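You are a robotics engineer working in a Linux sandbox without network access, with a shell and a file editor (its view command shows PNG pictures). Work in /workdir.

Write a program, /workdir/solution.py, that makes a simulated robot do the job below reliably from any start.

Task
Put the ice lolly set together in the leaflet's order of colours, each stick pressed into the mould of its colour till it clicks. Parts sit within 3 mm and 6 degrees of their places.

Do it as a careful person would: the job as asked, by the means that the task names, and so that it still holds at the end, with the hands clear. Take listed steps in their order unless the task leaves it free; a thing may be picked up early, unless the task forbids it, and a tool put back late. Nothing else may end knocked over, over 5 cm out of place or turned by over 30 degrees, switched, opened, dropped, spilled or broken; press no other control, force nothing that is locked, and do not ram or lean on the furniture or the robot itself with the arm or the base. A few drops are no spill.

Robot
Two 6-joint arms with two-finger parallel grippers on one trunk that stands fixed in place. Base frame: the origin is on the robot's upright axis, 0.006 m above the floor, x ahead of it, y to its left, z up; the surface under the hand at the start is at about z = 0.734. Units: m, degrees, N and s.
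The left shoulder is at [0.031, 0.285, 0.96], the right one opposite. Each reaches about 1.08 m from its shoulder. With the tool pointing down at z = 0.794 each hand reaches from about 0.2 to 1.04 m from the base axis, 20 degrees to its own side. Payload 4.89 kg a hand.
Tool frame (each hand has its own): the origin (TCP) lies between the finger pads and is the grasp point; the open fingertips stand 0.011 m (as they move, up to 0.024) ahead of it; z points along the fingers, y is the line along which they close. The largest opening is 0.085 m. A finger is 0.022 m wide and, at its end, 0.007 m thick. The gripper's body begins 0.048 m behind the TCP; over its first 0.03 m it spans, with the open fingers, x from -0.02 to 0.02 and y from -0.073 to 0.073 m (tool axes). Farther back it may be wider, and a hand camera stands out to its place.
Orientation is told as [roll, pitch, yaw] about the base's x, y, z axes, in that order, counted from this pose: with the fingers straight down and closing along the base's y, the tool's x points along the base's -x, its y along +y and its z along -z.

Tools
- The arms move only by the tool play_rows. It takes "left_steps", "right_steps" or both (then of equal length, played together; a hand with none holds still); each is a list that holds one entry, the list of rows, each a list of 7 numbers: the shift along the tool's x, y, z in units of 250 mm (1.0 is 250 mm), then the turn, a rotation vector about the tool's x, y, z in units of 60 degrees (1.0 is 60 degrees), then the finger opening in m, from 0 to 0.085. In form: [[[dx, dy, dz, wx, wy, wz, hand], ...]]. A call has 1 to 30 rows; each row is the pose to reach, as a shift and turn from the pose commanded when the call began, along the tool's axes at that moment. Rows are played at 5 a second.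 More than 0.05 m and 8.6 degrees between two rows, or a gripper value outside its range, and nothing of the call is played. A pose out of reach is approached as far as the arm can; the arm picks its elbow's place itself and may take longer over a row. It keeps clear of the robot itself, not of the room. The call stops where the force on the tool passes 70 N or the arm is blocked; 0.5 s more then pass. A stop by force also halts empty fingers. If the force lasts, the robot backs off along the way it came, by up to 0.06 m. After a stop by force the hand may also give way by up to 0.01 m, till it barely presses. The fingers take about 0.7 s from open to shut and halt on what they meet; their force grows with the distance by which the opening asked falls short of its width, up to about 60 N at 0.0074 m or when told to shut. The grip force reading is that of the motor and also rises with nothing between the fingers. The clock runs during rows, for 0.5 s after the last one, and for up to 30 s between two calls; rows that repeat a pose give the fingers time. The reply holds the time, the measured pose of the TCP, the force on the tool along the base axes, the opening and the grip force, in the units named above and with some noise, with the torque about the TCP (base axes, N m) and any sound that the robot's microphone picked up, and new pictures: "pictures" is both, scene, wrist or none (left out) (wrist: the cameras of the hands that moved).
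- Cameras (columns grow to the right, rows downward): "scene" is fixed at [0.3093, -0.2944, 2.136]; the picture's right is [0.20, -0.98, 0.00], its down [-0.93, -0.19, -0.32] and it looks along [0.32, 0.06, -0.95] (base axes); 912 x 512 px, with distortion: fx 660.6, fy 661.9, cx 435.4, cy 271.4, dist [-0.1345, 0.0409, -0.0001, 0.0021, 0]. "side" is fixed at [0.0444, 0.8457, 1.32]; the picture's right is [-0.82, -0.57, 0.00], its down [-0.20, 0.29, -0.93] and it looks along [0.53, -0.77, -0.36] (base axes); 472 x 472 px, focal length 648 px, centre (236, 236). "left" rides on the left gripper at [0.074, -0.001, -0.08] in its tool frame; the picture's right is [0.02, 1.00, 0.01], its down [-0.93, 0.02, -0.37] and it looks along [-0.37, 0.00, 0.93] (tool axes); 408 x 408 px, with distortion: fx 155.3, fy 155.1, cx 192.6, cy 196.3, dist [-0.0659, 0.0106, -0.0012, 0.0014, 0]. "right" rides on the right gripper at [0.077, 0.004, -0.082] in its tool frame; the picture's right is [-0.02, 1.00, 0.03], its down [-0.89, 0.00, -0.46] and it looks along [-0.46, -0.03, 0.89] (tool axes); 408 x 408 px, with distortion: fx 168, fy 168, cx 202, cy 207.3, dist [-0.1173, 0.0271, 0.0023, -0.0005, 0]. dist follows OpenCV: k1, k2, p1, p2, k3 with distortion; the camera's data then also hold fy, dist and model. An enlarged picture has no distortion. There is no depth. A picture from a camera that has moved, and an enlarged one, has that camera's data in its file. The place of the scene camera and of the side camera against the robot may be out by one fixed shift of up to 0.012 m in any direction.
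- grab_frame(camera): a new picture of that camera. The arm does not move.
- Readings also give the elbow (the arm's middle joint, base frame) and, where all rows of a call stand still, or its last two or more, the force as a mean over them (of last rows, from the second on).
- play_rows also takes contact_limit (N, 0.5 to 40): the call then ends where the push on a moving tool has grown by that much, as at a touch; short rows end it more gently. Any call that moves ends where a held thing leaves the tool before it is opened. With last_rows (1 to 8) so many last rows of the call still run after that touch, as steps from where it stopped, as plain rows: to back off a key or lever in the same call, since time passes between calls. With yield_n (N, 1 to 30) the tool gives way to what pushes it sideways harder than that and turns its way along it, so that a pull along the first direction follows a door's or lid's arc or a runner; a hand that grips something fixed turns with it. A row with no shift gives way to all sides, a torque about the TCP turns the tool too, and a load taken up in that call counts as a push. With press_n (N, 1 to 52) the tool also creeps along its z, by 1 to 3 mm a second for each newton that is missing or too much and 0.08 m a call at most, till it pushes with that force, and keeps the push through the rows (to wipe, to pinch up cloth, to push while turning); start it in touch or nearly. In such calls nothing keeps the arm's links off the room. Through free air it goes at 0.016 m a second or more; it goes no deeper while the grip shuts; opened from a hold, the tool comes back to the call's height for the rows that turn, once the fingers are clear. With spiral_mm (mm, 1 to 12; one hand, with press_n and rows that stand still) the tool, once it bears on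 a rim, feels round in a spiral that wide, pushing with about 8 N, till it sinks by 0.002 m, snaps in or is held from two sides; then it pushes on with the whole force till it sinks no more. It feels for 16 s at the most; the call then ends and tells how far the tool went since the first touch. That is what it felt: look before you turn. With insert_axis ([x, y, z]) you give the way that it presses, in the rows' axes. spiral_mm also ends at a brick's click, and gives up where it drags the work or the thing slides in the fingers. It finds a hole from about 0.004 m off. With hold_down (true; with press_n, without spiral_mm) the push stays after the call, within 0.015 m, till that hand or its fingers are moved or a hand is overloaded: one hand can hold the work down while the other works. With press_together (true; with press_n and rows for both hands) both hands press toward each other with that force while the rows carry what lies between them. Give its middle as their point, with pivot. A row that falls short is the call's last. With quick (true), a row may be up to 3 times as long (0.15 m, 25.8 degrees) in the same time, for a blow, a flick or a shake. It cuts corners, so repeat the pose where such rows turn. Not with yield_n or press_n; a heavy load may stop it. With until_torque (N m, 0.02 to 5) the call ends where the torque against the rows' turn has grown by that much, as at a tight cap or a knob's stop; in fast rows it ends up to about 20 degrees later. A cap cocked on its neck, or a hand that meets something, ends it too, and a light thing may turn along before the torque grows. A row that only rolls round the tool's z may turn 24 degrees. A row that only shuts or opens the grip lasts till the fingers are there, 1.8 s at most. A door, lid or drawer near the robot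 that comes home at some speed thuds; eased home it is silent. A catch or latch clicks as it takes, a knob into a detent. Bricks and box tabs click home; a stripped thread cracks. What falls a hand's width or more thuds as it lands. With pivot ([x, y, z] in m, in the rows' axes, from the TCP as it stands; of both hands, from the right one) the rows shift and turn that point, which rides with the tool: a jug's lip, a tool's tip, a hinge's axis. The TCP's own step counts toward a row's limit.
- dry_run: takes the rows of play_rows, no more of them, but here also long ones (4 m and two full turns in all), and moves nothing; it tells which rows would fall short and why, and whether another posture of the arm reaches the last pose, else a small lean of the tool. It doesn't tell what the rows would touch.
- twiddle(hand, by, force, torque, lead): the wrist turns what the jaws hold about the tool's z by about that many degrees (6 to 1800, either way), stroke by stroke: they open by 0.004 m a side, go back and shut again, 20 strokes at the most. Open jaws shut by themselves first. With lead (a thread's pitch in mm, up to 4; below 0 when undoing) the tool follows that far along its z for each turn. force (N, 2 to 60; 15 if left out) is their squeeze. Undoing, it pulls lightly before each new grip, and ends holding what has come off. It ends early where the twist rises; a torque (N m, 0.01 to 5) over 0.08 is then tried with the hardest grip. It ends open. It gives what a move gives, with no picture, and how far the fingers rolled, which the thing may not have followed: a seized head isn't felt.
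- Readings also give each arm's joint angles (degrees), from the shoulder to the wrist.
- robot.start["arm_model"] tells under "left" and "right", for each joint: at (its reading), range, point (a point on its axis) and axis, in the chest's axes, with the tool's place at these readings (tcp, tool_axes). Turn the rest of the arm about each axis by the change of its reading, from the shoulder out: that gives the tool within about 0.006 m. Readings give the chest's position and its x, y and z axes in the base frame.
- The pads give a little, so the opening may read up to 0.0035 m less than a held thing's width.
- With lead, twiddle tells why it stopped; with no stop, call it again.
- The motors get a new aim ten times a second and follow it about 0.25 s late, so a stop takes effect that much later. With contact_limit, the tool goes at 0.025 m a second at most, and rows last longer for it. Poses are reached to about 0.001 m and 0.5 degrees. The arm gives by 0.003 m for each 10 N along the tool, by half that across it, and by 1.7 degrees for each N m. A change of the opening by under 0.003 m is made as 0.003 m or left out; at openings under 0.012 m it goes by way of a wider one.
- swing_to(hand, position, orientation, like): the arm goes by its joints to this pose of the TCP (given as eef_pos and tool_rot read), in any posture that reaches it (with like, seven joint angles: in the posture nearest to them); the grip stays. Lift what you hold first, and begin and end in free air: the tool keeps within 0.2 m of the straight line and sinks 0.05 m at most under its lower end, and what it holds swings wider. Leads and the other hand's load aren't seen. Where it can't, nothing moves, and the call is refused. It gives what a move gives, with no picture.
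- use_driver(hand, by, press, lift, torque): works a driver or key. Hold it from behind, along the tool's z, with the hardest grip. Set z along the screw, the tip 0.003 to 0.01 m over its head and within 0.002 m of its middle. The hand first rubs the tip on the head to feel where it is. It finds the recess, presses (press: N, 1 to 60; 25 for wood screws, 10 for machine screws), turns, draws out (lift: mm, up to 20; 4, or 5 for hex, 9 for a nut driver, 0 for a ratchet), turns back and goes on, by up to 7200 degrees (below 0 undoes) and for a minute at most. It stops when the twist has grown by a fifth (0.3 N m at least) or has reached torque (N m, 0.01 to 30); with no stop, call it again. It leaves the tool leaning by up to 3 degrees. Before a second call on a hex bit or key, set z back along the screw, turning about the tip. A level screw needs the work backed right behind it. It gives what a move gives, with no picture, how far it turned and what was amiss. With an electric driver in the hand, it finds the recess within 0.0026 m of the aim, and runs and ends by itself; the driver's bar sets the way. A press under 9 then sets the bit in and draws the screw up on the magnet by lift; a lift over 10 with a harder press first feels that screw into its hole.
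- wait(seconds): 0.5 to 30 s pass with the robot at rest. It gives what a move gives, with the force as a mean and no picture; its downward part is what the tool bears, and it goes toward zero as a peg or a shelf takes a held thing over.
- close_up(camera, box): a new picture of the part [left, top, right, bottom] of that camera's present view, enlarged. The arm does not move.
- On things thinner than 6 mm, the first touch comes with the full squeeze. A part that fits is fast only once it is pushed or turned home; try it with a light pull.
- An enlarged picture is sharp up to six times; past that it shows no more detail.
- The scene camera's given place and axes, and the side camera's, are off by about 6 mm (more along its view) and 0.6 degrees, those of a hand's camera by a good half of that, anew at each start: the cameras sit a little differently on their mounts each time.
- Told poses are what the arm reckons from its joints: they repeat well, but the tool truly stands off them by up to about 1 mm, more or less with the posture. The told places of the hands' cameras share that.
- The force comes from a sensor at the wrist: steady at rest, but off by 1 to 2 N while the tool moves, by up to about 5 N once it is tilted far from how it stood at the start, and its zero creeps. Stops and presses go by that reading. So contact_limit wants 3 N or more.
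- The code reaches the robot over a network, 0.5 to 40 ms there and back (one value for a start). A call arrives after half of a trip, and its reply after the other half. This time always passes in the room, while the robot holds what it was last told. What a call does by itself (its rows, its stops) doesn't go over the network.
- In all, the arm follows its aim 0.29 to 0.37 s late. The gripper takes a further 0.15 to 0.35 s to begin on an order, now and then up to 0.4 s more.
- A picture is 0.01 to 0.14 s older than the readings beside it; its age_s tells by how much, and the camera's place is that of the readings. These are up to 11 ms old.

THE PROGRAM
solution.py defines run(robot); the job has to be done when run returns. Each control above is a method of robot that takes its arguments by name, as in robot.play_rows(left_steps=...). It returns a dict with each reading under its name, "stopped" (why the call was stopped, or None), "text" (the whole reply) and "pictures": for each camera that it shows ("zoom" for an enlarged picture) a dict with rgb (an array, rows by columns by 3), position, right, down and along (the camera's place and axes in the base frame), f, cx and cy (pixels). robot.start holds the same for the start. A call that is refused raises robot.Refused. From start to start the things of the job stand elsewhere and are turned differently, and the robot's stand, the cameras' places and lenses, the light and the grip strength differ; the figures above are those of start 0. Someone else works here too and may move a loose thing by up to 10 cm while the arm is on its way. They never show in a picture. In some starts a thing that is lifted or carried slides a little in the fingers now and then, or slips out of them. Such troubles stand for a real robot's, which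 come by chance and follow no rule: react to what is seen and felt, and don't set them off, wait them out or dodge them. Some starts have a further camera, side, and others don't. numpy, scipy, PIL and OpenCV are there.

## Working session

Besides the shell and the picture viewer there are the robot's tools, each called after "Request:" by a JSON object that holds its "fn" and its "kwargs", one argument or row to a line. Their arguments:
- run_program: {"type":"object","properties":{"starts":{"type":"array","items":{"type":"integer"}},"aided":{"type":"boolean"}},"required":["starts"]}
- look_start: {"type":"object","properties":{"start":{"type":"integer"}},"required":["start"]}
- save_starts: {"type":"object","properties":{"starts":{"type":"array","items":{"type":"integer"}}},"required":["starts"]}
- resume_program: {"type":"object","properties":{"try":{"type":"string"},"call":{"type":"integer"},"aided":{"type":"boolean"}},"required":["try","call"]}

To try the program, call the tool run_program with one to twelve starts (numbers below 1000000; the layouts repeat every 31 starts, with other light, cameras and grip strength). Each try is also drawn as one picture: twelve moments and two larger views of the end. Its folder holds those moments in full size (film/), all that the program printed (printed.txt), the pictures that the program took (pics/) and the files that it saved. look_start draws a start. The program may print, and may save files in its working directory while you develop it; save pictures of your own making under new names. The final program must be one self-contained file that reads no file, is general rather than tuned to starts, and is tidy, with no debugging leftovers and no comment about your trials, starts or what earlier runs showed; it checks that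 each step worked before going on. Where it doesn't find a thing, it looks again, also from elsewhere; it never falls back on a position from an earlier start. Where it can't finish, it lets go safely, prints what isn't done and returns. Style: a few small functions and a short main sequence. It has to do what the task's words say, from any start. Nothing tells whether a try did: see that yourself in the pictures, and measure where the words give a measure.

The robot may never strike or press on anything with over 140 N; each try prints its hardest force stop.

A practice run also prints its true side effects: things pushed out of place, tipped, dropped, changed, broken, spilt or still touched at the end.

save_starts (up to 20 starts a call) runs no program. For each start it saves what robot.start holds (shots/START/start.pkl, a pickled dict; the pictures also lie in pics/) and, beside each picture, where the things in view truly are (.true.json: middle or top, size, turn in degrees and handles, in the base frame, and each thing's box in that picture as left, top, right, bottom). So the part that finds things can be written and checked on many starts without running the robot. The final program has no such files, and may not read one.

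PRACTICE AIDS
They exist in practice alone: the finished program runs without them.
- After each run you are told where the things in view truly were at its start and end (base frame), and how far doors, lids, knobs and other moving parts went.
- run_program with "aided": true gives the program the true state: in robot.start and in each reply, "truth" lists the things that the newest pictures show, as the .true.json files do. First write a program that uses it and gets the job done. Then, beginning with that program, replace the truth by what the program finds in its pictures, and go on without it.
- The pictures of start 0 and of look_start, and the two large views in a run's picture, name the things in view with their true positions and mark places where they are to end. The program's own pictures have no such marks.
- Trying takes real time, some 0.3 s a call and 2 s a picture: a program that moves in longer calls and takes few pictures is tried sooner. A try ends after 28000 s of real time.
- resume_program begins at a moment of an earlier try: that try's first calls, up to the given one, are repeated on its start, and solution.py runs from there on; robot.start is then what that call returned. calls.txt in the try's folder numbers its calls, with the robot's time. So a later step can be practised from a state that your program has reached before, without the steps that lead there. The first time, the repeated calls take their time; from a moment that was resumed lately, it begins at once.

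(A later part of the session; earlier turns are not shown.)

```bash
    """Tool orientations from straight down to level."""
    return np.array([turn("z", heading) @ turn("y", lean) @ turn("z", roll) @ DOWN for lean in range(10, 91, 10)
                     for heading in range(0, 360, 15) for roll in range(0, 360, 15)])


def meeting(bench, giver, taker, grasp, seat):
    """The easiest pose for a part between two hands, each on its own side, with its cost."""
    spot = (0.5, 0, bench.level + 0.16)
    while min(thing.gap(np.array([spot]), 0.15) for thing in bench.besides(giver.part)) < 0.14:
        spot += np.array([0, 0, 0.02])
    giving = pose(spot) @ attitudes()
    taking = giving @ inv(giver.grasp.hold) @ grasp.hold
    apart = (taking - giving)[:, 1, 2] * MIRRORS[giver.side][1, 1] * HAND
    usable = (apart > 0.24) & (slant(taking) < 95)
    giving, taking = giving[usable], taking[usable]
    costs = strain(giver.side, giving) + strain(taker.side, taking) + strain(taker.side, taking @ shift(z=-0.08))
    costs += strain(giver.side, giving @ shift(z=-0.05)) + 5 * np.maximum(0, 0.32 - apart[usable])
    costs += (slant(giving) / 120) ** 2 + (slant(taking) / 120) ** 2
    onward = [] if seat is None else [(taker, taking, seat @ grasp.hold)]
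    for arm, places, other_end in [(giver, giving, giver.place), (taker, taking, taker.place)] + onward:
        costs += abs(joints_for(arm.side, places) - joints_for(arm.side, other_end)).max(1) / 500
    if not np.isfinite(costs).any():
        return np.inf, None
    return np.nanmin(costs), giving[np.nanargmin(costs)] @ inv(giver.grasp.hold)


E
cat > src/70_job.py <<'E'
# ---------------------------------------------------------------- the job

def offset(part, seat):
    """How far a part's top is from where it would be on its seat, in the seat's axes."""
    top = (0, 0, part.shape.highs[:, 2].max())
    return (part.outward(top) - part.at(seat).outward(top)) @ seat[:3, :3]


class Job:
    def __init__(self, robot):
        self.arms = [Arm(robot, side) for side in MIRRORS]
        self.scene, self.bench = Camera(robot, "scene"), Bench(level=0.74)
        self.shunned = []

    def other(self, arm):
        return self.arms[arm is self.arms[0]]

    def obstacles(self, arm):
        return self.bench.obstacles() + [gripper(self.other(arm).place, self.other(arm).width)]

    def move(self, arm, goal):
        arm.travel(goal, self.obstacles(arm))

    def park(self, *arms):
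        for arm in arms:
            self.move(arm, arm.home)

    # ------------------------------------------------------------ looking

    def aim(self, arm, point, distance, roll=0):
        """Bring an open hand's camera to look down at a point from a distance."""
        self.park(self.other(arm))
        toward = point - MIRRORS[arm.side][:3, :3] @ SHOULDER
        heading, sight = np.degrees(np.arctan2(toward[1], toward[0])), (arm.camera.mount @ shift(z=distance))[:3, 3]
        for lean in range(0, 60, 5):
            place = pose(point) @ turn("z", heading) @ turn("y", -lean) @ turn("z", roll) @ DOWN @ pose(-sight)
            if strain(arm.side, place) < 0.5:
                arm.opening = WIDE_OPEN
                return self.move(arm, place)
        raise Trouble(f"the {arm.side} camera can't be brought to look there")

    def overviews(self):
        """Whole pictures of the table: from the scene camera, then from the hands."""
        yield self.scene.overview()
        for arm, (x, y) in itertools.product(self.arms, [(0.85, 0.15), (0.6, 0.15), (0.8, 0.55)]):
            self.aim(arm, np.array([x, y * MIRRORS[arm.side][1, 1], self.bench.level]), 0.45)
            yield arm.camera.overview()

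    def find_fixtures(self):
        """Find the large things that are not known. Gives their matches."""
        bench, matches = self.bench, []
        for overview in self.overviews():
            for kind in [kind for kind in FIXTURES if kind not in bench.things]:
                if result := bench.find_fixture(overview, kind):
                    bench.things[kind], bench.size = result[0], bench.size or result[0].size
                    matches += settle(result[1][0].view, result[0], bench.besides(result[0]), 0.004, 0.01)[2]
                    if "board" in kind:
                        balance(matches[-1].view, result[0])
            if all(kind in bench.things for kind in FIXTURES):
                return matches
        raise Trouble(f"the {bench.missing()[0]} is not to be seen")

    def sight_pads(self, arm):
        """Matches of a hand's own finger pads, whose place is known, in its camera."""
        view = arm.camera.look(apply(arm.place, np.array([0, 0, -0.008])), 0.07)
        view.fingers = []
        known = Thing("pads", arm.place, shape=Shape(pads(arm.width / MM), spacing=1.0))
        trials = [known.at(known.place @ shift(y=y, z=z)) for y in (-4 * MM, 0, 4 * MM) for z in (-6 * MM, 0, 6 * MM)]
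        score, matches = best_of(fit([trial], view, [movable([trial], 5, 0.5, view.place)], [],
                                     (6, 4, 3, 2, 1.5, 1, 0.7)) for trial in trials)
        return [found._replace(thing=known) for found in matches if score > 0.4]

    def calibrate(self):
        """Find the large things in all cameras, and so the cameras' errors, the table and the set's size."""
        bench = self.bench = Bench(self.bench.level)
        self.park(*self.arms)
        matches, freedoms = self.find_fixtures(), [mounting(self.scene, 15, 1)]
        for arm, own in zip(self.arms, (["mould board", "rack"], ["stick board"])):
            for kinds, roll in ((own, 0), (["stand"], -45), (["stand"], 45)):
                middle = bench.things[kinds[0]].middle
                self.aim(arm, middle, 0.33, roll)
                view = arm.camera.look(middle, 0.21)
                for thing in map(bench.things.get, kinds):
                    _, seen, _ = settle(view, thing, bench.besides(thing), 0.05, 0.05)
                    matches += fit([seen], view, [movable([seen], 10, 2), resizable([seen], 0.03)], [])[1]
                    if "board" in thing.kind:
                        balance(view, seen)
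                freedoms.append(standpoint(view, 0.6, 0.1))
            matches += self.sight_pads(arm)
            freedoms.append(mounting(arm.camera, 4, 0.5))
        matches = [m._replace(thing=bench.things.get(m.thing.kind, m.thing)) for m in matches]
        leaflet, kit = bench.things["leaflet"], bench.besides(bench.things["leaflet"])
        for thing in kit:
            thing.size = bench.size
        freedoms += [movable([thing], (40, 40, 0), (0, 0, 5)) for thing in bench.besides()]
        freedoms += [movable([bench.things["rack"]], (0, 0, 4), 2), movable(bench.besides(), (0, 0, 20), 0),
                     resizable(kit, 0.03), resizable([leaflet], 0.03), movable([leaflet], 0, 3)]
        adjust(freedoms, (60, 40, 20, 10, 5, 3, 2, 1.5, 1, 1), lambda reach: matches)
        if min(agreement([found], 1.5 * MM) for found in matches) < 0.4:
            raise Trouble("the cameras disagree about where things stand")
        bench.level, bench.size, bench.size_doubt = bench.things["stand"].place[2, 3], kit[0].size, 0

    def read_leaflet(self):
        """Read the order of the colours, with the scene camera or else with a hand's."""
        bench, arm = self.bench, self.arms[1]
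        bench.order = read_order(self.scene, bench.things["leaflet"])
        if not bench.order:
            self.aim(arm, bench.things["leaflet"].outward((0.15, 0.06, 0)), 0.35)
            bench.order = read_order(arm.camera, bench.things["leaflet"])
            self.park(arm)
        if not bench.order:
            raise Trouble("the leaflet can't be read")
        for camera in [self.scene] + [arm.camera for arm in self.arms]:
            camera.hues = bench.order

    def survey(self, needed):
        """With the hands out of the way, check on all things and search for those that are gone."""
        bench = self.bench
        self.park(*self.arms)
        for thing in bench.besides(*bench.built):
            if not bench.follow(self.scene, thing):
                if thing.kind == "stand" and bench.built:
                    self.find_assembly()
                else:
                    del bench.things[str(thing)]
        self.find_fixtures()
        self.park(*self.arms)
        if not bench.order:
            self.read_leaflet()
        for overview in self.overviews() if bench.missing() else ():
            bench.find_parts(overview)
            if needed in bench.things:
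                break
        if needed not in bench.things:
            raise Trouble(f"the {needed} is not to be seen")

    def find_assembly(self):
        """Find the stand again after it was moved with parts on it."""
        bench, before = self.bench, self.bench.things["stand"].place
        for overview in self.overviews():
            guesses = [spun(bench.things["rack"], yaw) for yaw in range(-60, 61, 3)]
            for _, guess in search(overview, guesses, 0.2, 3 * MM)[:6:2]:
                bench.move_stand(guess.place @ inv(bench.things["rack"].place) @ before)
                if bench.follow(overview.camera, bench.things["stand"]):
                    return
                bench.move_stand(before)
        raise Trouble("the stand is not to be seen")

    def look_at_held(self, arm):
        """See how the held part sits between the fingers."""
        part, results = arm.part, []
        view = arm.camera.look(part.middle, part.shape.radius + 0.01)
        pivot = arm.place @ shift(z=fingertip(arm.width) - 0.01)
        for slip in (np.eye(4), turn("y", -10), turn("y", 10), shift(-0.005), shift(0.005), shift(z=0.007)):
            trial = part.at(pivot @ slip @ inv(pivot) @ part.place)
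            freedom = movable([trial], (4, 0.4, 4), (1.5, 10, 1.5), pivot)
            results.append((fit([trial], view, [freedom], self.bench.besides(part))[0] - 0.03 * bool(results), trial))
        score, seen = best_of(results)
        if score < 0.4:
            raise Trouble(f"the {part} is not seen between the fingers")
        part.place, arm.grasp = seen.place, arm.grasp._replace(hold=inv(seen.place) @ arm.place)

    # ------------------------------------------------------------ handling

    def approach(self, arm, place):
        """Bring the open hand to where it sees what it is to grip at a pose."""
        for back in (0.07, 0.09, 0.11, 0.14, 0.18):
            if clearance(gripper(place @ shift(z=-back), WIDE_OPEN), self.obstacles(arm), 0.016) > 0.015:
                break
        if clearance(gripper(arm.place, WIDE_OPEN), self.obstacles(arm), 0.01) < 5 * MM:
            arm.slide(arm.place @ shift(z=-0.05))
        arm.opening = WIDE_OPEN
        self.move(arm, place @ shift(z=-back))
        if arm.width < WIDE_OPEN - 5 * MM:
            arm.play([arm.place] * 3)

    def grip(self, arm, part, grasp):
        place = part.place @ grasp.hold
        arm.opening = grasp.width + 2 * finger_room(place, grasp.width, self.obstacles(arm))[1]
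        arm.trace(arm.line(place @ shift(z=-norm((place - arm.place)[:3, 3]))))
        if arm.width > arm.opening + 4 * MM:
            arm.play([arm.place] * 2)
        arm.slide(place @ shift(z=-0.035))
        if arm.feel(place, 6) and norm((place - arm.place)[:3, 3]) > 2.5 * MM:
            arm.slide(arm.place @ shift(z=-0.06))
            raise Trouble(f"the fingers met something on the way to the {part}")
        arm.close_on(part, grasp)

    def pick(self, part):
        """Take a part up from where it lies. Gives the arm that holds it."""
        arm, grasp = plan_pick(self.bench, self.arms, part, self.shunned)
        for _ in range(3):
            self.park(self.other(arm))
            self.approach(arm, part.place @ grasp.hold)
            planned = arm, part.place @ grasp.hold
            if not self.bench.follow(arm.camera, part):
                self.shunned.append(grasp)
                raise Trouble(f"the {part} is not where it was")
            arm, grasp = plan_pick(self.bench, self.arms, part, self.shunned)
            if arm is planned[0] and rows_between(planned[1], part.place @ grasp.hold, 0.01) < 2:
                self.shunned.append(grasp)
                self.grip(arm, part, grasp)
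                self.shunned.pop()
                return arm
        raise Trouble(f"the {part} looks different from each side")

    def hand_over(self, giver):
        """Pass the held part to the other hand, which takes its other end. Gives that arm."""
        taker, part = self.other(giver), giver.part
        grasp, place = plan_hand_over(self.bench, giver, taker)
        self.move(giver, place @ giver.grasp.hold)
        self.look_at_held(giver)
        self.approach(taker, part.place @ grasp.hold)
        view = taker.camera.look(part.middle, 0.07)
        score, seen = refine(part, view, [gripper(giver.place, giver.width)])
        if score < 0.5:
            raise Trouble(f"the {part} is not seen in the other hand")
        part.place = seen.place
        self.grip(taker, part, grasp)
        giver.let_go()
        self.park(giver)
        return taker

    def can_seat(self, arm):
        """Whether the held part is better seated as it is held than after further hand-overs."""
        cost = best_seating(self.bench, arm.side, arm.part, [arm.grasp])[0]
        best = best_seating(self.bench, arm.side, arm.part, grasps(arm.part.kind, self.bench.size))[0]
        return cost < best + 2.5 * HAND_OVER_COST or arm.part.kind == "rack"

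    def hover(self, arm):
        """Bring the held part over its seat, looking at both. Gives the seat."""
        bench, part = self.bench, arm.part
        _, choice = best_seating(bench, arm.side, part, [arm.grasp])
        if not choice:
            raise Trouble(f"the {part} can't be seated as it is held")
        way_round, above = inv(bench.seat(part)) @ choice[1], shift(z=HOVER[part.kind])
        self.move(arm, above @ choice[1] @ arm.grasp.hold)
        self.look_at_held(arm)
        view = arm.camera.look(part.at(choice[1]).middle, 0.2 if part.kind == "rack" else 0.12)
        if not bench.follow_stand(view):
            self.park(arm)
            self.find_assembly()
            return None
        if part.kind == "stick":
            mould = bench.things[f"{part.colour} mould"]
            fit([mould], view, [movable([mould], (0.5, 0.5, 0), (0, 0, 1))], bench.besides(mould), (2, 1.5, 1))
        return bench.seat(part) @ way_round

    def insert(self, arm):
        """Lower the held part into its seat, feeling round for it if it lands on an edge."""
        part = arm.part
        lead, slack = {"rack": (0.022, 2 * MM), "mould": (0.068, 2 * MM), "stick": (0.013, 5 * MM)}[part.kind]
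        for x, y in ((0, 0), (0, 0), (0, 0), (1, 0), (-1, 0), (0, 1), (0, -1)):
            if (seat := self.hover(arm)) is not None:
                place = seat @ shift(1.2 * MM * x, 1.2 * MM * y) @ arm.grasp.hold
                arm.slide(shift(z=HOVER[part.kind] - 5 * MM) @ place)
                arm.slide(shift(z=lead) @ place, 0.015)
                touched = arm.feel(shift(z=-4 * MM) @ place, 5)
                if offset(part, seat)[2] < slack:
                    return seat
                arm.slide(shift(z=HOVER[part.kind]) @ place, 0.015)
        raise Trouble(f"the {part} does not go in")

    def press(self, arm):
        """Press the held stick down, harder each time; True once it clicks."""
        down = (-arm.place[2, :3]).tolist()
        return any("snap" in str(arm.play([arm.place] * 6, press_n=force, insert_axis=down).get("heard"))
                   for force in (28, 40, 52))

    def put_in(self, name):
        """Take a part to its seat and see that it sits there."""
        bench, part = self.bench, self.bench.things[name]
        arm = self.pick(part)
        arm.slide(shift(z=0.07) @ arm.place, 0.012)
        for _ in range(4):
            if not self.can_seat(arm):
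                arm = self.hand_over(arm)
        seat = self.insert(arm)
        clicked = part.kind != "stick" or self.press(arm)
        arm.let_go(seating_room(bench, part, arm.grasp, seat)[1])
        part.place = bench.seat(part)
        if not (self.seen_seated(arm.camera, part) and clicked):
            raise Trouble(f"the {part} is not home")
        bench.built.append(part)

    def seen_seated(self, camera, part):
        bench = self.bench
        view = camera.look(part.middle, 0.2 if part.kind == "rack" else 0.1)
        if not bench.follow_stand(view):
            return False
        seat = part.place = bench.seat(part)
        score, _ = fit([part], view, [movable([part], 2, 2)], bench.besides(part))
        if score < 0.45 or norm(offset(part, seat)) > 2.5 * MM:
            return False
        twist = twist_of(inv(seat) @ part.place)
        part.place = seat @ twisted(np.r_[offset(part, seat)[:2], 0, 0, 0, twist[5]])
        return True

    def set_down(self, arm):
        """Put what a hand holds on a free spot of the table."""
        bench, part = self.bench, arm.part
        spots = np.array([(x, y * MIRRORS[arm.side][1, 1], bench.level + 0.01)
                          for x in (0.55, 0.5, 0.6) for y in np.arange(0.05, 0.45, 0.05)])
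        spot = max(spots, key=lambda spot: min(thing.gap(spot[None], 0.16) for thing in bench.besides(part)))
        place = pose(spot) @ DOWN
        place = shift(z=bench.level - part.at(place @ inv(arm.grasp.hold)).points[:, 2].min()) @ place
        self.park(self.other(arm))
        self.move(arm, shift(z=0.04) @ place)
        arm.feel(shift(z=-0.01) @ place, 4)
        arm.let_go(0.012)

    def free_hands(self):
        for arm in self.arms:
            if arm.part:
                self.set_down(arm)

    def attempt(self, what, step, recover, tries):
        """Try a step, with a recovery before each further try; True once it has worked."""
        for attempt in range(tries):
            try:
                if attempt:
                    self.free_hands()
                    recover()
                step()
                return True
            except Trouble as trouble:
                print(f"{what}: {trouble}")
        return False

    def install(self, name):
        def step():
            if name not in self.bench.things:
                self.survey(name)
            self.put_in(name)
        self.shunned = []
        return self.attempt(name, step, lambda: self.survey(name), 6)


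def run(robot):
    job = Job(robot)
    undone = ["rack"] + [f"{colour} {kind}" for kind in RESTS for colour in HUES]
    if (job.attempt("calibration", job.calibrate, lambda: None, 4)
            and job.attempt("survey", lambda: job.survey("rack"), lambda: None, 3) and job.install("rack")):
        undone.remove("rack")
        for kind, colour in itertools.product(RESTS, job.bench.order):
            if (kind == "mould" or f"{colour} mould" not in undone) and job.install(f"{colour} {kind}"):
                undone.remove(f"{colour} {kind}")
    job.attempt("letting go", lambda: (job.free_hands(), job.park(*job.arms)), lambda: None, 3)
    print("Not done: " + ", ".join(undone) if undone else "The set is put together.")
E
cat > dev/debug.py <<'E'


# ================= debugging hooks (dev only)
import os, pickle, time, traceback
np.set_printoptions(precision=1, suppress=True, linewidth=200)
DBG = dict(n=0, t=0, truth=[], calls=0, last=None)
def log(*a): print(f"[{DBG['t']:.0f} #{DBG['calls']}]", *a, flush=True)
def shot(view, things, others, text):
    k = 1.5 if view.raw.shape[1] < 500 else 1
    im = cv2.resize(np.uint8(view.raw * 255), None, fx=k, fy=k, interpolation=cv2.INTER_CUBIC)
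    for t in things:
        sh = view.visible(t, [o for o in [*things, *others] if o is not t])
        for p in (view.project(t.outward(t.shape.points[sh])) + .5) * k - .5:
            cv2.circle(im, (int(p[0] * 16), int(p[1] * 16)), 10, (255, 0, 255) if t.colour not in ('purple', 'red') else (0, 255, 255), -1, cv2.LINE_AA, 4)
    if k == 1: im = im[:, 150:-150].copy()
    DBG['n'] += 1; text = f"{DBG['n']} {view.camera.name} {text}"
    cv2.putText(im, text, (3, 16), 0, 0.55, (0, 0, 0), 3); cv2.putText(im, text, (3, 16), 0, 0.55, (255, 255, 255), 1)
    cv2.imwrite(f"d{DBG['n']:03d}.jpg", im[..., ::-1]); return f"d{DBG['n']}"
def terr(t):
    c = [x for x in DBG['truth'] if x['name'].endswith(t.kind)]
    if not c: return ''
    x = min(c, key=lambda x: norm(x['centre'] - t.middle))
    return f"err {(t.middle - x['centre']) * 1000} tilt {np.degrees(np.arccos(min(1, t.place[2, 2]))):.0f}/{x['tilt']}"
class Spy:
    def __init__(s, r): s.r = r; s.start = r.start; s.Refused = r.Refused
    def __getattr__(s, n):
        def f(**k):
            o = getattr(s.r, n)(**k); DBG['calls'] += 1; DBG['t'] = o.get('time', DBG['t']); DBG['last'] = o
            if o.get('truth'): DBG['truth'] = o['truth']
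            if n == 'play_rows':
                side = 'left' if 'left_steps' in k else 'right'; F = np.array(o[side + '_wrist_force'])
                if o['stopped'] or o.get('heard') or norm(F) > 9 or 'press_n' in k:
                    log('  .', side, {a: b for a, b in k.items() if a in ('press_n', 'contact_limit')}, np.array(o[side + '_eef_pos']) * 1000, 'F', F, 'g', o[side + '_grip_width'], (o['stopped'] or '')[:90], o.get('heard') or '')
            return o
        return f
def wrap(owner, name, after=None, before=None):
    g = globals() if owner is None else None
    f = g[name] if g else getattr(owner, name)
    def w(*a, **k):
        s = before(*a) if before else None
        r = f(*a, **k)
        if after: after(r, s, *a)
        return r
    if g: g[name] = w
    else: setattr(owner, name, w)
def desc(g): return f"{'top' if g.top else 'low'} w{g.width * 1000:.0f} lean {slant(g.hold):.0f} cost {g.cost:.1f}"
wrap(Camera, 'close_up', lambda r, s, *a: DBG.update(view=r, best=0))
wrap(None, 'fit', lambda r, s, *a: DBG.update(best=max(DBG['best'], r[0]), fit=r[0]))
wrap(None, 'adjust', lambda r, s, f, reaches, m: reaches[0] > 50 and log('cal', [(x.view.camera.name[0], x.thing.kind[:7], round(float(agreement([x], .0015)), 2)) for x in m(0)]))
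wrap(Bench, 'find_fixture', lambda r, s, b, ov, kind: log('fixture', kind, bool(r), round(DBG['best'], 2), r and shot(DBG['view'], [r[0]], [], kind)))
wrap(Bench, 'name_parts', lambda r, s, b, found, cols: found and log('found', [(str(p), round(float(sc), 2), round(float(g[p.colour]), 1)) for sc, p, g in found]))
wrap(Bench, 'follow', lambda r, s, b, cam, t: (cam.arm or not r) and log('follow', cam.name, t, bool(r), round(DBG['best'], 2), 'moved', (t.middle - s) * 1000, terr(t), shot(DBG['view'], [t], b.besides(t), f'follow {t}')), lambda b, cam, t: t.middle)
wrap(Bench, 'follow_stand', lambda r, s, b, v: log(' stand', bool(r), round(DBG['best'], 2), 'moved', (b.things['stand'].middle - s) * 1000, shot(v, b.assembly(), b.besides(*b.assembly()), 'stand')), lambda b, v: b.things['stand'].middle)
wrap(None, 'plan_pick', lambda r, s, b, arms, p, sh: log('plan', p, r[0].side, desc(r[1]), 'slant %.0f' % slant(p.place @ r[1].hold), 'room', np.array(finger_room(p.place @ r[1].hold, r[1].width, b.obstacles())) * (1, 1000), '%.1fs' % (time.process_time() - s)), lambda *a: time.process_time())
wrap(None, 'plan_hand_over', lambda r, s, b, g, t: log('hand over', desc(r[0]), 'slants %.0f %.0f' % (slant(r[1] @ g.grasp.hold), slant(r[1] @ r[0].hold)), '%.1fs' % (time.process_time() - s)), lambda *a: time.process_time())
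wrap(Job, 'look_at_held', lambda r, s, j, arm: log(' held', round(DBG['best'], 2), 'slid', twist_of(inv(arm.grasp.hold) @ s) * ([1000] * 3 + [57.3] * 3), terr(arm.part), shot(DBG['view'], [arm.part], j.bench.besides(arm.part), 'held')), lambda j, arm: arm.grasp.hold)
wrap(Job, 'grip', lambda r, s, j, arm, p, g: log(' gripped %.1f/%.1f' % (arm.width * 1000, g.width * 1000)), lambda j, arm, p, g: j.other(arm).part and log(' taker sees', round(DBG['best'], 2), twist_of(inv(p.place) @ j.other(arm).place @ inv(j.other(arm).grasp.hold)) * ([1000] * 3 + [57.3] * 3), terr(p), shot(DBG['view'], [p], [gripper(j.other(arm).place, j.other(arm).width)], 'taker')))
wrap(Arm, 'feel', lambda r, s, arm, *a: arm.part and log(' feel', r, offset(arm.part, JOB[0].bench.seat(arm.part)) * 1000))
wrap(Job, 'press', lambda r, s, j, arm, *a: log(' press', r, offset(arm.part, j.bench.seat(arm.part)) * 1000))
wrap(None, 'offset', lambda r, s, *a: DBG.update(off=r))
wrap(Job, 'seen_seated', lambda r, s, j, cam, p: log('SEATED' if r else 'NOT SEATED', p, round(DBG['fit'], 2), DBG['off'] * 1000, terr(p), shot(DBG['view'], [p], j.bench.besides(p), 'seated')))
JOB = []
wrap(Job, '__init__', lambda r, s, j, *a: JOB.append(j))
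def dump(j, name): pickle.dump(dict(level=j.bench.level, size=j.bench.size, order=j.bench.order, built=[str(t) for t in j.bench.built], things={k: (t.kind, t.place, t.size, t.colour) for k, t in j.bench.things.items()}, cams={c.name: (c.error, c.gains, c.mount) for c in [j.scene] + [a.camera for a in j.arms]}), open(name, 'wb'))
wrap(Job, 'survey', lambda r, s, j, *a: (log('surveyed, missing', j.bench.missing(), 'level %.4f size %.4f' % (j.bench.level, j.bench.size)), dump(j, f"bench{DBG['calls']:04d}.pkl")))
plain_run = run
def run(robot):
    try: plain_run(Spy(robot))
    except Exception: print(traceback.format_exc())
    log('cpu', time.process_time())
E
cat > dev/build.sh <<'E'
#!/bin/bash
cd /workdir; cat src/*.py > solution.py; [ "$1" = dbg ] && cat dev/debug.py >> solution.py; python3 -c "import solution" && wc -l solution.py
E
chmod +x dev/build.sh; dev/build.sh dbg
```

```text
1539 solution.py
```

Request:
{"fn": "run_program", "kwargs": {
  "starts": [12],
  "aided": true
}}

```text
start 12: the program ran to its end; ended at 5 s after 1 calls; force stops 0; side effects: none; picture: runs/012_start12/film.png
truly, at the start (base frame, m): lolly stand middle [0.726, -0.041, 0.777], turned 28.0 degrees; lolly rack middle [0.796, 0.37, 0.757], turned 11.0 degrees; lolly mould middle [0.819, 0.281, 0.781], turned -79.0 degrees; lolly mould middle [0.777, 0.101, 0.775], turned -88.0 degrees; lolly mould middle [0.688, 0.225, 0.781], turned 167.0 degrees; lolly mould middle [0.891, 0.115, 0.745], turned -97.0 degrees; lolly mould middle [1.09, 0.272, 0.775], turned 71.0 degrees; lolly mould middle [0.755, 0.194, 0.781], turned -79.0 degrees; lolly stick middle [0.916, -0.065, 0.748], turned 180.0 degrees; lolly stick middle [0.679, -0.313, 0.754],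 turned -101.0 degrees; lolly stick middle [0.92, -0.403, 0.748], turned -166.0 degrees; lolly stick middle [0.687, -0.177, 0.748], turned -16.0 degrees; lolly stick middle [0.806, -0.226, 0.784], turned -82.0 degrees; lolly stick middle [0.815, -0.298, 0.784], turned -82.0 degrees; mould board middle [0.814, 0.285, 0.756], turned -79.0 degrees; stick board middle [0.806, -0.263, 0.756], turned -82.0 degrees
truly, at the end (base frame, m): lolly stand middle [0.726, -0.041, 0.777], turned 28.0 degrees; lolly rack middle [0.796, 0.37, 0.757], turned 11.0 degrees; lolly mould middle [0.819, 0.281, 0.781], turned -79.0 degrees; lolly mould middle [0.777, 0.101, 0.775], turned -88.0 degrees; lolly mould middle [0.688, 0.225, 0.781], turned 167.0 degrees; lolly mould middle [0.891, 0.115, 0.745], turned -97.0 degrees; lolly mould middle [1.09, 0.272, 0.775], turned 71.0 degrees; lolly mould middle [0.755, 0.194, 0.781], turned -79.0 degrees; lolly stick middle [0.916, -0.065, 0.748], turned 180.0 degrees; lolly stick middle [0.679, -0.313, 0.754], turned -101.0 degrees; lolly stick middle [0.92, -0.403, 0.748], turned -166.0 degrees; lolly stick middle [0.687, -0.177, 0.748], turned -16.0 degrees; lolly stick middle [0.806, -0.226, 0.784], turned -82.0 degrees; lolly stick middle [0.815, -0.298, 0.784], turned -82.0 degrees; stick board middle [0.806, -0.263, 0.756], turned -82.0 degrees
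[5 #1]   . left {} [305.9 462.3 804.4] F [-1.7  1.3 -3.2] g 0.0853 stopped in row 21 (left hand): the arm was blocked; the commanded pose is now the measured 
calibration: the left arm stopped short: stopped in row 21 (left hand): the arm was blocked; the commanded pose is now the measured one
calibration: the left arm finds no clear way
calibration: the left arm finds no clear way
calibration: the left arm finds no clear way
letting go: the left arm finds no clear way
letting go: the left arm finds no clear way
letting go: the left arm finds no clear way
Not done: rack, red mould, orange mould, yellow mould, green mould, blue mould, purple mould, red stick, orange stick, yellow stick, green stick, blue stick, purple stick
[5 #1] cpu 0.691044417
```

```bash
cd /workdir && ls && wc -l src/*.py dev/debug.py
```

```text
dev
pics
runs
shots
solution.py
src
start0
v
   68 src/10_geometry.py
  182 src/20_shapes.py
  276 src/30_vision.py
  255 src/40_bench.py
  166 src/50_arm.py
  173 src/60_grasps.py
  349 src/70_job.py
   70 dev/debug.py
 1539 total
```

```bash
cd /workdir && cat src/10_geometry.py src/20_shapes.py
```

```text
"""Put the ice lolly set together: rack on the stand, moulds in the rack, sticks in the moulds.

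Things are located by fitting the edges of their shapes to close-ups. Poses are 4 x 4 matrices in
the base frame, in metres and degrees; shapes are drawn in millimetres at the set's nominal size.
"""
import itertools
from collections import namedtuple
from functools import lru_cache

import cv2
import numpy as np
from numpy.linalg import inv, norm
from scipy.optimize import linear_sum_assignment
from scipy.spatial import ConvexHull
from scipy.spatial.transform import Rotation

MM = 0.001
HUES = {"red": 0, "orange": 23, "yellow": 45, "green": 107, "blue": 215, "purple": 288}


class Trouble(Exception):
    """A step did not go as planned."""


# ---------------------------------------------------------------- poses

def pose(position=(0, 0, 0), rotation=np.eye(3)):
    matrix = np.eye(4)
    matrix[:3, :3], matrix[:3, 3] = rotation, position
    return matrix


def shift(x=0, y=0, z=0):
    return pose((x, y, z))


def turn(axis, degrees):
    return twisted(np.r_[0, 0, 0, np.radians(degrees) * np.eye(3)["xyz".index(axis)]])


def twisted(twist):
    """The pose of a shift and a rotation vector."""
    return pose(twist[:3], cv2.Rodrigues(np.array(twist[3:], float))[0])


def twist_of(matrix):
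    return np.r_[matrix[:3, 3], Rotation.from_matrix(matrix[:3, :3]).as_rotvec()]


def apply(matrix, points):
    return points @ matrix[:3, :3].T + matrix[:3, 3]


def unit(vectors):
    return vectors / (norm(vectors, axis=-1, keepdims=True) + 1e-12)


def dot(a, b):
    return (a * b).sum(-1)


def ramp(value, low, high):
    return np.clip((value - low) / (high - low), 0, 1)


DOWN = turn("y", 180)


# ---------------------------------------------------------------- shapes

def ring(width, depth, z, radius=0, x=0, y=0):
    """The corners of a level rectangle, rounded by a radius."""
    corners = []
    for quarter, (sx, sy) in enumerate([(1, 1), (-1, 1), (-1, -1), (1, -1)]):
        for angle in np.radians(90 * quarter + np.array([0, 30, 60, 90] if radius else [0])):
            corners.append((x + sx * (width / 2 - radius) + radius * np.cos(angle),
                            y + sy * (depth / 2 - radius) + radius * np.sin(angle), z))
    return corners


def block(width, depth, bottom, top, radius=0, x=0, y=0):
    return ring(width, depth, bottom, radius, x, y) + ring(width, depth, top, radius, x, y)


def hull_edges(hull):
    """Each edge of a convex hull: its two ends and the normals of its two faces."""
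    normals = hull.equations[:, :3]
    for face, neighbours in enumerate(hull.neighbors):
        for corner, other in enumerate(neighbours):
            if other > face and normals[face] @ normals[other] < 0.9999:
                start, end = hull.points[np.delete(hull.simplices[face], corner)]
                yield start, end, normals[face], normals[other], hull.points.mean(0)


class Shape:
    """A body of convex pieces with outlines marked on its top, and sample points on all edges."""

    def __init__(self, pieces, marks=(), spacing=2.5):
        hulls = [ConvexHull(np.array(piece) * MM) for piece in pieces]
        self.planes = [np.unique(hull.equations.round(7), axis=0) for hull in hulls]
        self.lows = np.array([hull.min_bound for hull in hulls])
        self.highs = np.array([hull.max_bound for hull in hulls])
        self.middle = (self.lows.min(0) + self.highs.max(0)) / 2
        self.radius = norm(self.highs.max(0) - self.middle)
        edges = [edge for hull in hulls for edge in hull_edges(hull)]
        for mark in marks:
            corners, up = np.array(mark) * MM, np.array([0, 0, 1.0])
            sides = zip(corners, np.roll(corners, 1, 0)) if len(corners) > 2 else [corners]
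            edges += [(start, end, up, -up, start) for start, end in sides]
        samples, lengths = [], []
        for start, end, first, second, core in edges:
            length = norm(end - start)
            count = max(round(length / (spacing * MM)), int(length > 0.5 * MM))
            for share in (np.arange(count) + 0.5) / max(count, 1):
                point = start + share * (end - start)
                samples.append((point, unit(end - start), first, second, 0.75 * point + 0.25 * core))
                lengths.append(length / count)
        self.points, self.tangents, self.first, self.second, self.inner = np.swapaxes(samples, 0, 1)
        self.lengths = np.array(lengths)
        self.sharp = dot(self.first, self.second) < 0.6
        self.probes = self.points + 1.5 * MM * self.first * (dot(self.first, self.second) == -1)[:, None]


PITCH, PIN_X, POST_TOP, PIN_TOP = 38, 127, 72, 88
RACK_WIDTH, RACK_TOP = 58, 8
COLLAR, MOULD_TOP, GUARD, STICK_TOP = 62, 84, 51, 90
SLOTS = [PITCH * (k - 2.5) for k in range(6)]
POCKETS = list(itertools.product((-80, 0, 80), (-36, 36)))

SHAPES = {
    "stand": Shape([block(289, 88.5, 0, 14)]
                   + [block(18, 18, 14, POST_TOP, 9, x) for x in (-PIN_X, PIN_X)]
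                   + [block(8, 8, POST_TOP, PIN_TOP - 1.5, 4, x) + ring(5, 5, PIN_TOP, 2.5, x)
                      for x in (-PIN_X, PIN_X)],
                   [[(-135, -41.4, 14), (135, -41.4, 14)]], 5),
    "rack": Shape([block(276, RACK_WIDTH, 0, RACK_TOP)],
                  [ring(21, 41, RACK_TOP, x=x) for x in SLOTS]
                  + [ring(9, 9, RACK_TOP, x=x) for x in (-PIN_X, PIN_X)], 6),
    "mould": Shape([ring(12.5, 24, 0, 3) + ring(18, 35, 5, 4) + block(20, 40, 16, COLLAR, 5),
                    block(27, 47, COLLAR, MOULD_TOP, 5)], [ring(15, 35, MOULD_TOP - 1.5, 4.5)]),
    "stick": Shape([ring(2, 6, 0, 0.8) + block(3.6, 10, 3, 44, 1.5),
                    ring(11.2, 31.2, 44, 3.7) + block(14.2, 34.2, 45.5, GUARD, 4.5),
                    block(27, 47, GUARD, 54, 5),
                    ring(9.7, 18, 54, 3.5) + ring(11.5, 21, 85.5, 3.5) + ring(8.2, 16, STICK_TOP, 3)],
                   [ring(8.2, 16, STICK_TOP, 3)]),
    "mould board": Shape([block(280, 240, 0, 6, x=-5, y=41), block(240, 135, 6, 46)],
                         [ring(42, 22, 46, x=x, y=y) for x, y in POCKETS], 8),
    "stick board": Shape([block(280, 150, 0, 6, x=-5), block(232, 122, 6, 46)],
                         [ring(11, 5, 46, x=x, y=y) for x, y in POCKETS], 8),
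    "table": Shape([block(3000, 3000, -500, 0)], spacing=3000),
    "leaflet": Shape([block(420, 300, -2, 0, y=150)],
                     [ring(402, 261, 0, y=137), [(-201, 137, 0), (201, 137, 0)]]
                     + [[(x, 7, 0), (x, 268, 0)] for x in (-100.5, 0, 100.5)], 12),
}


def fingertip(opening):
    """How far the fingertips stand ahead of the TCP at an opening."""
    return np.sqrt(0.05715 ** 2 - (opening / 2 - 0.005) ** 2) - 0.0324


def pads(opening):
    """The two finger pads, each in two layers, for an opening in millimetres."""
    tip = fingertip(opening * MM) / MM
    outline = [(side * x, tip - z) for side in (-1, 1) for x, z in ((7, 0), (9.25, 1), (11, 3.5), (11, 37))]
    return [[(x, side * (opening / 2 + y), z) for x, z in outline for y in layer]
            for side in (-1, 1) for layer in ((0, 1.5), (1.5, 6.5))]


@lru_cache(None)
def gripper_shape(opening, with_camera):
    """The whole hand, for an opening in millimetres."""
    tip, face = fingertip(opening * MM) / MM, opening / 2
    pieces = [ring(30, 30, -49) + block(40, 86, -102, -80), block(80, 80, -250, -100, 40),
              block(24, 35, -130, -84, x=-44)] + [block(45, 40, -128, -80, x=85)] * with_camera
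    pad = [(x, face + y, tip - z) for x, z in ((8, 0), (11, 3), (11, 37)) for y in (0, 6.7)]
    back = [(7, face + y, tip - z) for y, z in ((6, 6.5), (11, 6.5), (13.6, 11), (13.6, 42), (6, 42))]
    links = [(13, face + 1, tip - 40), (13, face + 14, tip - 40), (13, face + 33, tip - 46),
             (19.5, face + 1, tip - 62), (19.5, 6, -88), (19.5, 20, -88), (8, 68, tip - 94)]
    pieces += [[(sx * x, sy * y, z) for x, y, z in piece for sx in (-1, 1)]
               for piece in (pad, back, links) for sy in (-1, 1)]
    return Shape(pieces, spacing=5)


class Thing:
    """A shape at a pose and a size."""

    def __init__(self, kind, place, size=1.0, colour=None, shape=None):
        self.kind, self.place, self.size, self.colour = kind, place, size, colour
        self.shape = shape or SHAPES[kind]

    def __str__(self):
        return f"{self.colour} {self.kind}" if self.colour in HUES else self.kind

    def at(self, place):
        return Thing(self.kind, place, self.size, self.colour, self.shape)

    def outward(self, points):
        return apply(self.place, self.size * np.asarray(points))

    def inward(self, points):
        return (points - self.place[:3, 3]) @ self.place[:3, :3] / self.size

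    @property
    def middle(self):
        return self.outward(self.shape.middle)

    @property
    def points(self):
        return self.outward(self.shape.points)

    def hides(self, points, eye):
        """Which of the points it hides from an eye."""
        points, eye = self.inward(points), self.inward(eye)
        hidden = np.zeros(len(points), bool)
        toward = self.shape.middle - eye
        near = toward @ toward - (unit(points - eye) @ toward) ** 2 < self.shape.radius ** 2
        for planes in self.shape.planes if near.any() else ():
            height = points[near] @ planes[:, :3].T + planes[:, 3] + 0.15 * MM
            slope = (eye - points[near]) @ planes[:, :3].T + 1e-12
            enter = np.where(slope < 0, -height / slope, 0).max(1)
            leave = np.where(slope > 0, -height / slope, 1).min(1)
            hidden[near] |= enter < leave
        return hidden

    def gap(self, points, enough=0.01):
        """How near the points come to it, if nearer than enough; below zero inside."""
        local, shape, least = self.inward(points), self.shape, enough / self.size
        local = local[norm(local - shape.middle, axis=1) < shape.radius + least]
        for planes, low, high in zip(shape.planes, shape.lows, shape.highs) if len(local) else ():
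            near = local[((local > low - max(least, 0)) & (local < high + max(least, 0))).all(1)]
            least = (near @ planes[:, :3].T + planes[:, 3]).max(1).min(initial=least)
        return least * self.size


def gripper(place, opening, with_camera=True):
    return Thing("gripper", place, shape=gripper_shape(round(opening / MM), with_camera))


def clearance(thing, others, enough):
    """The least gap between a thing and the others, if less than enough."""
    points, middle = thing.points, thing.middle
    for other in others:
        if norm(other.middle - middle) < 1.1 * (thing.shape.radius + other.shape.radius) + enough:
            gap = other.gap(points, enough + 0.01)
            if gap < enough + 0.009:
                enough = min(gap, thing.gap(other.points, enough))
    return enough
```

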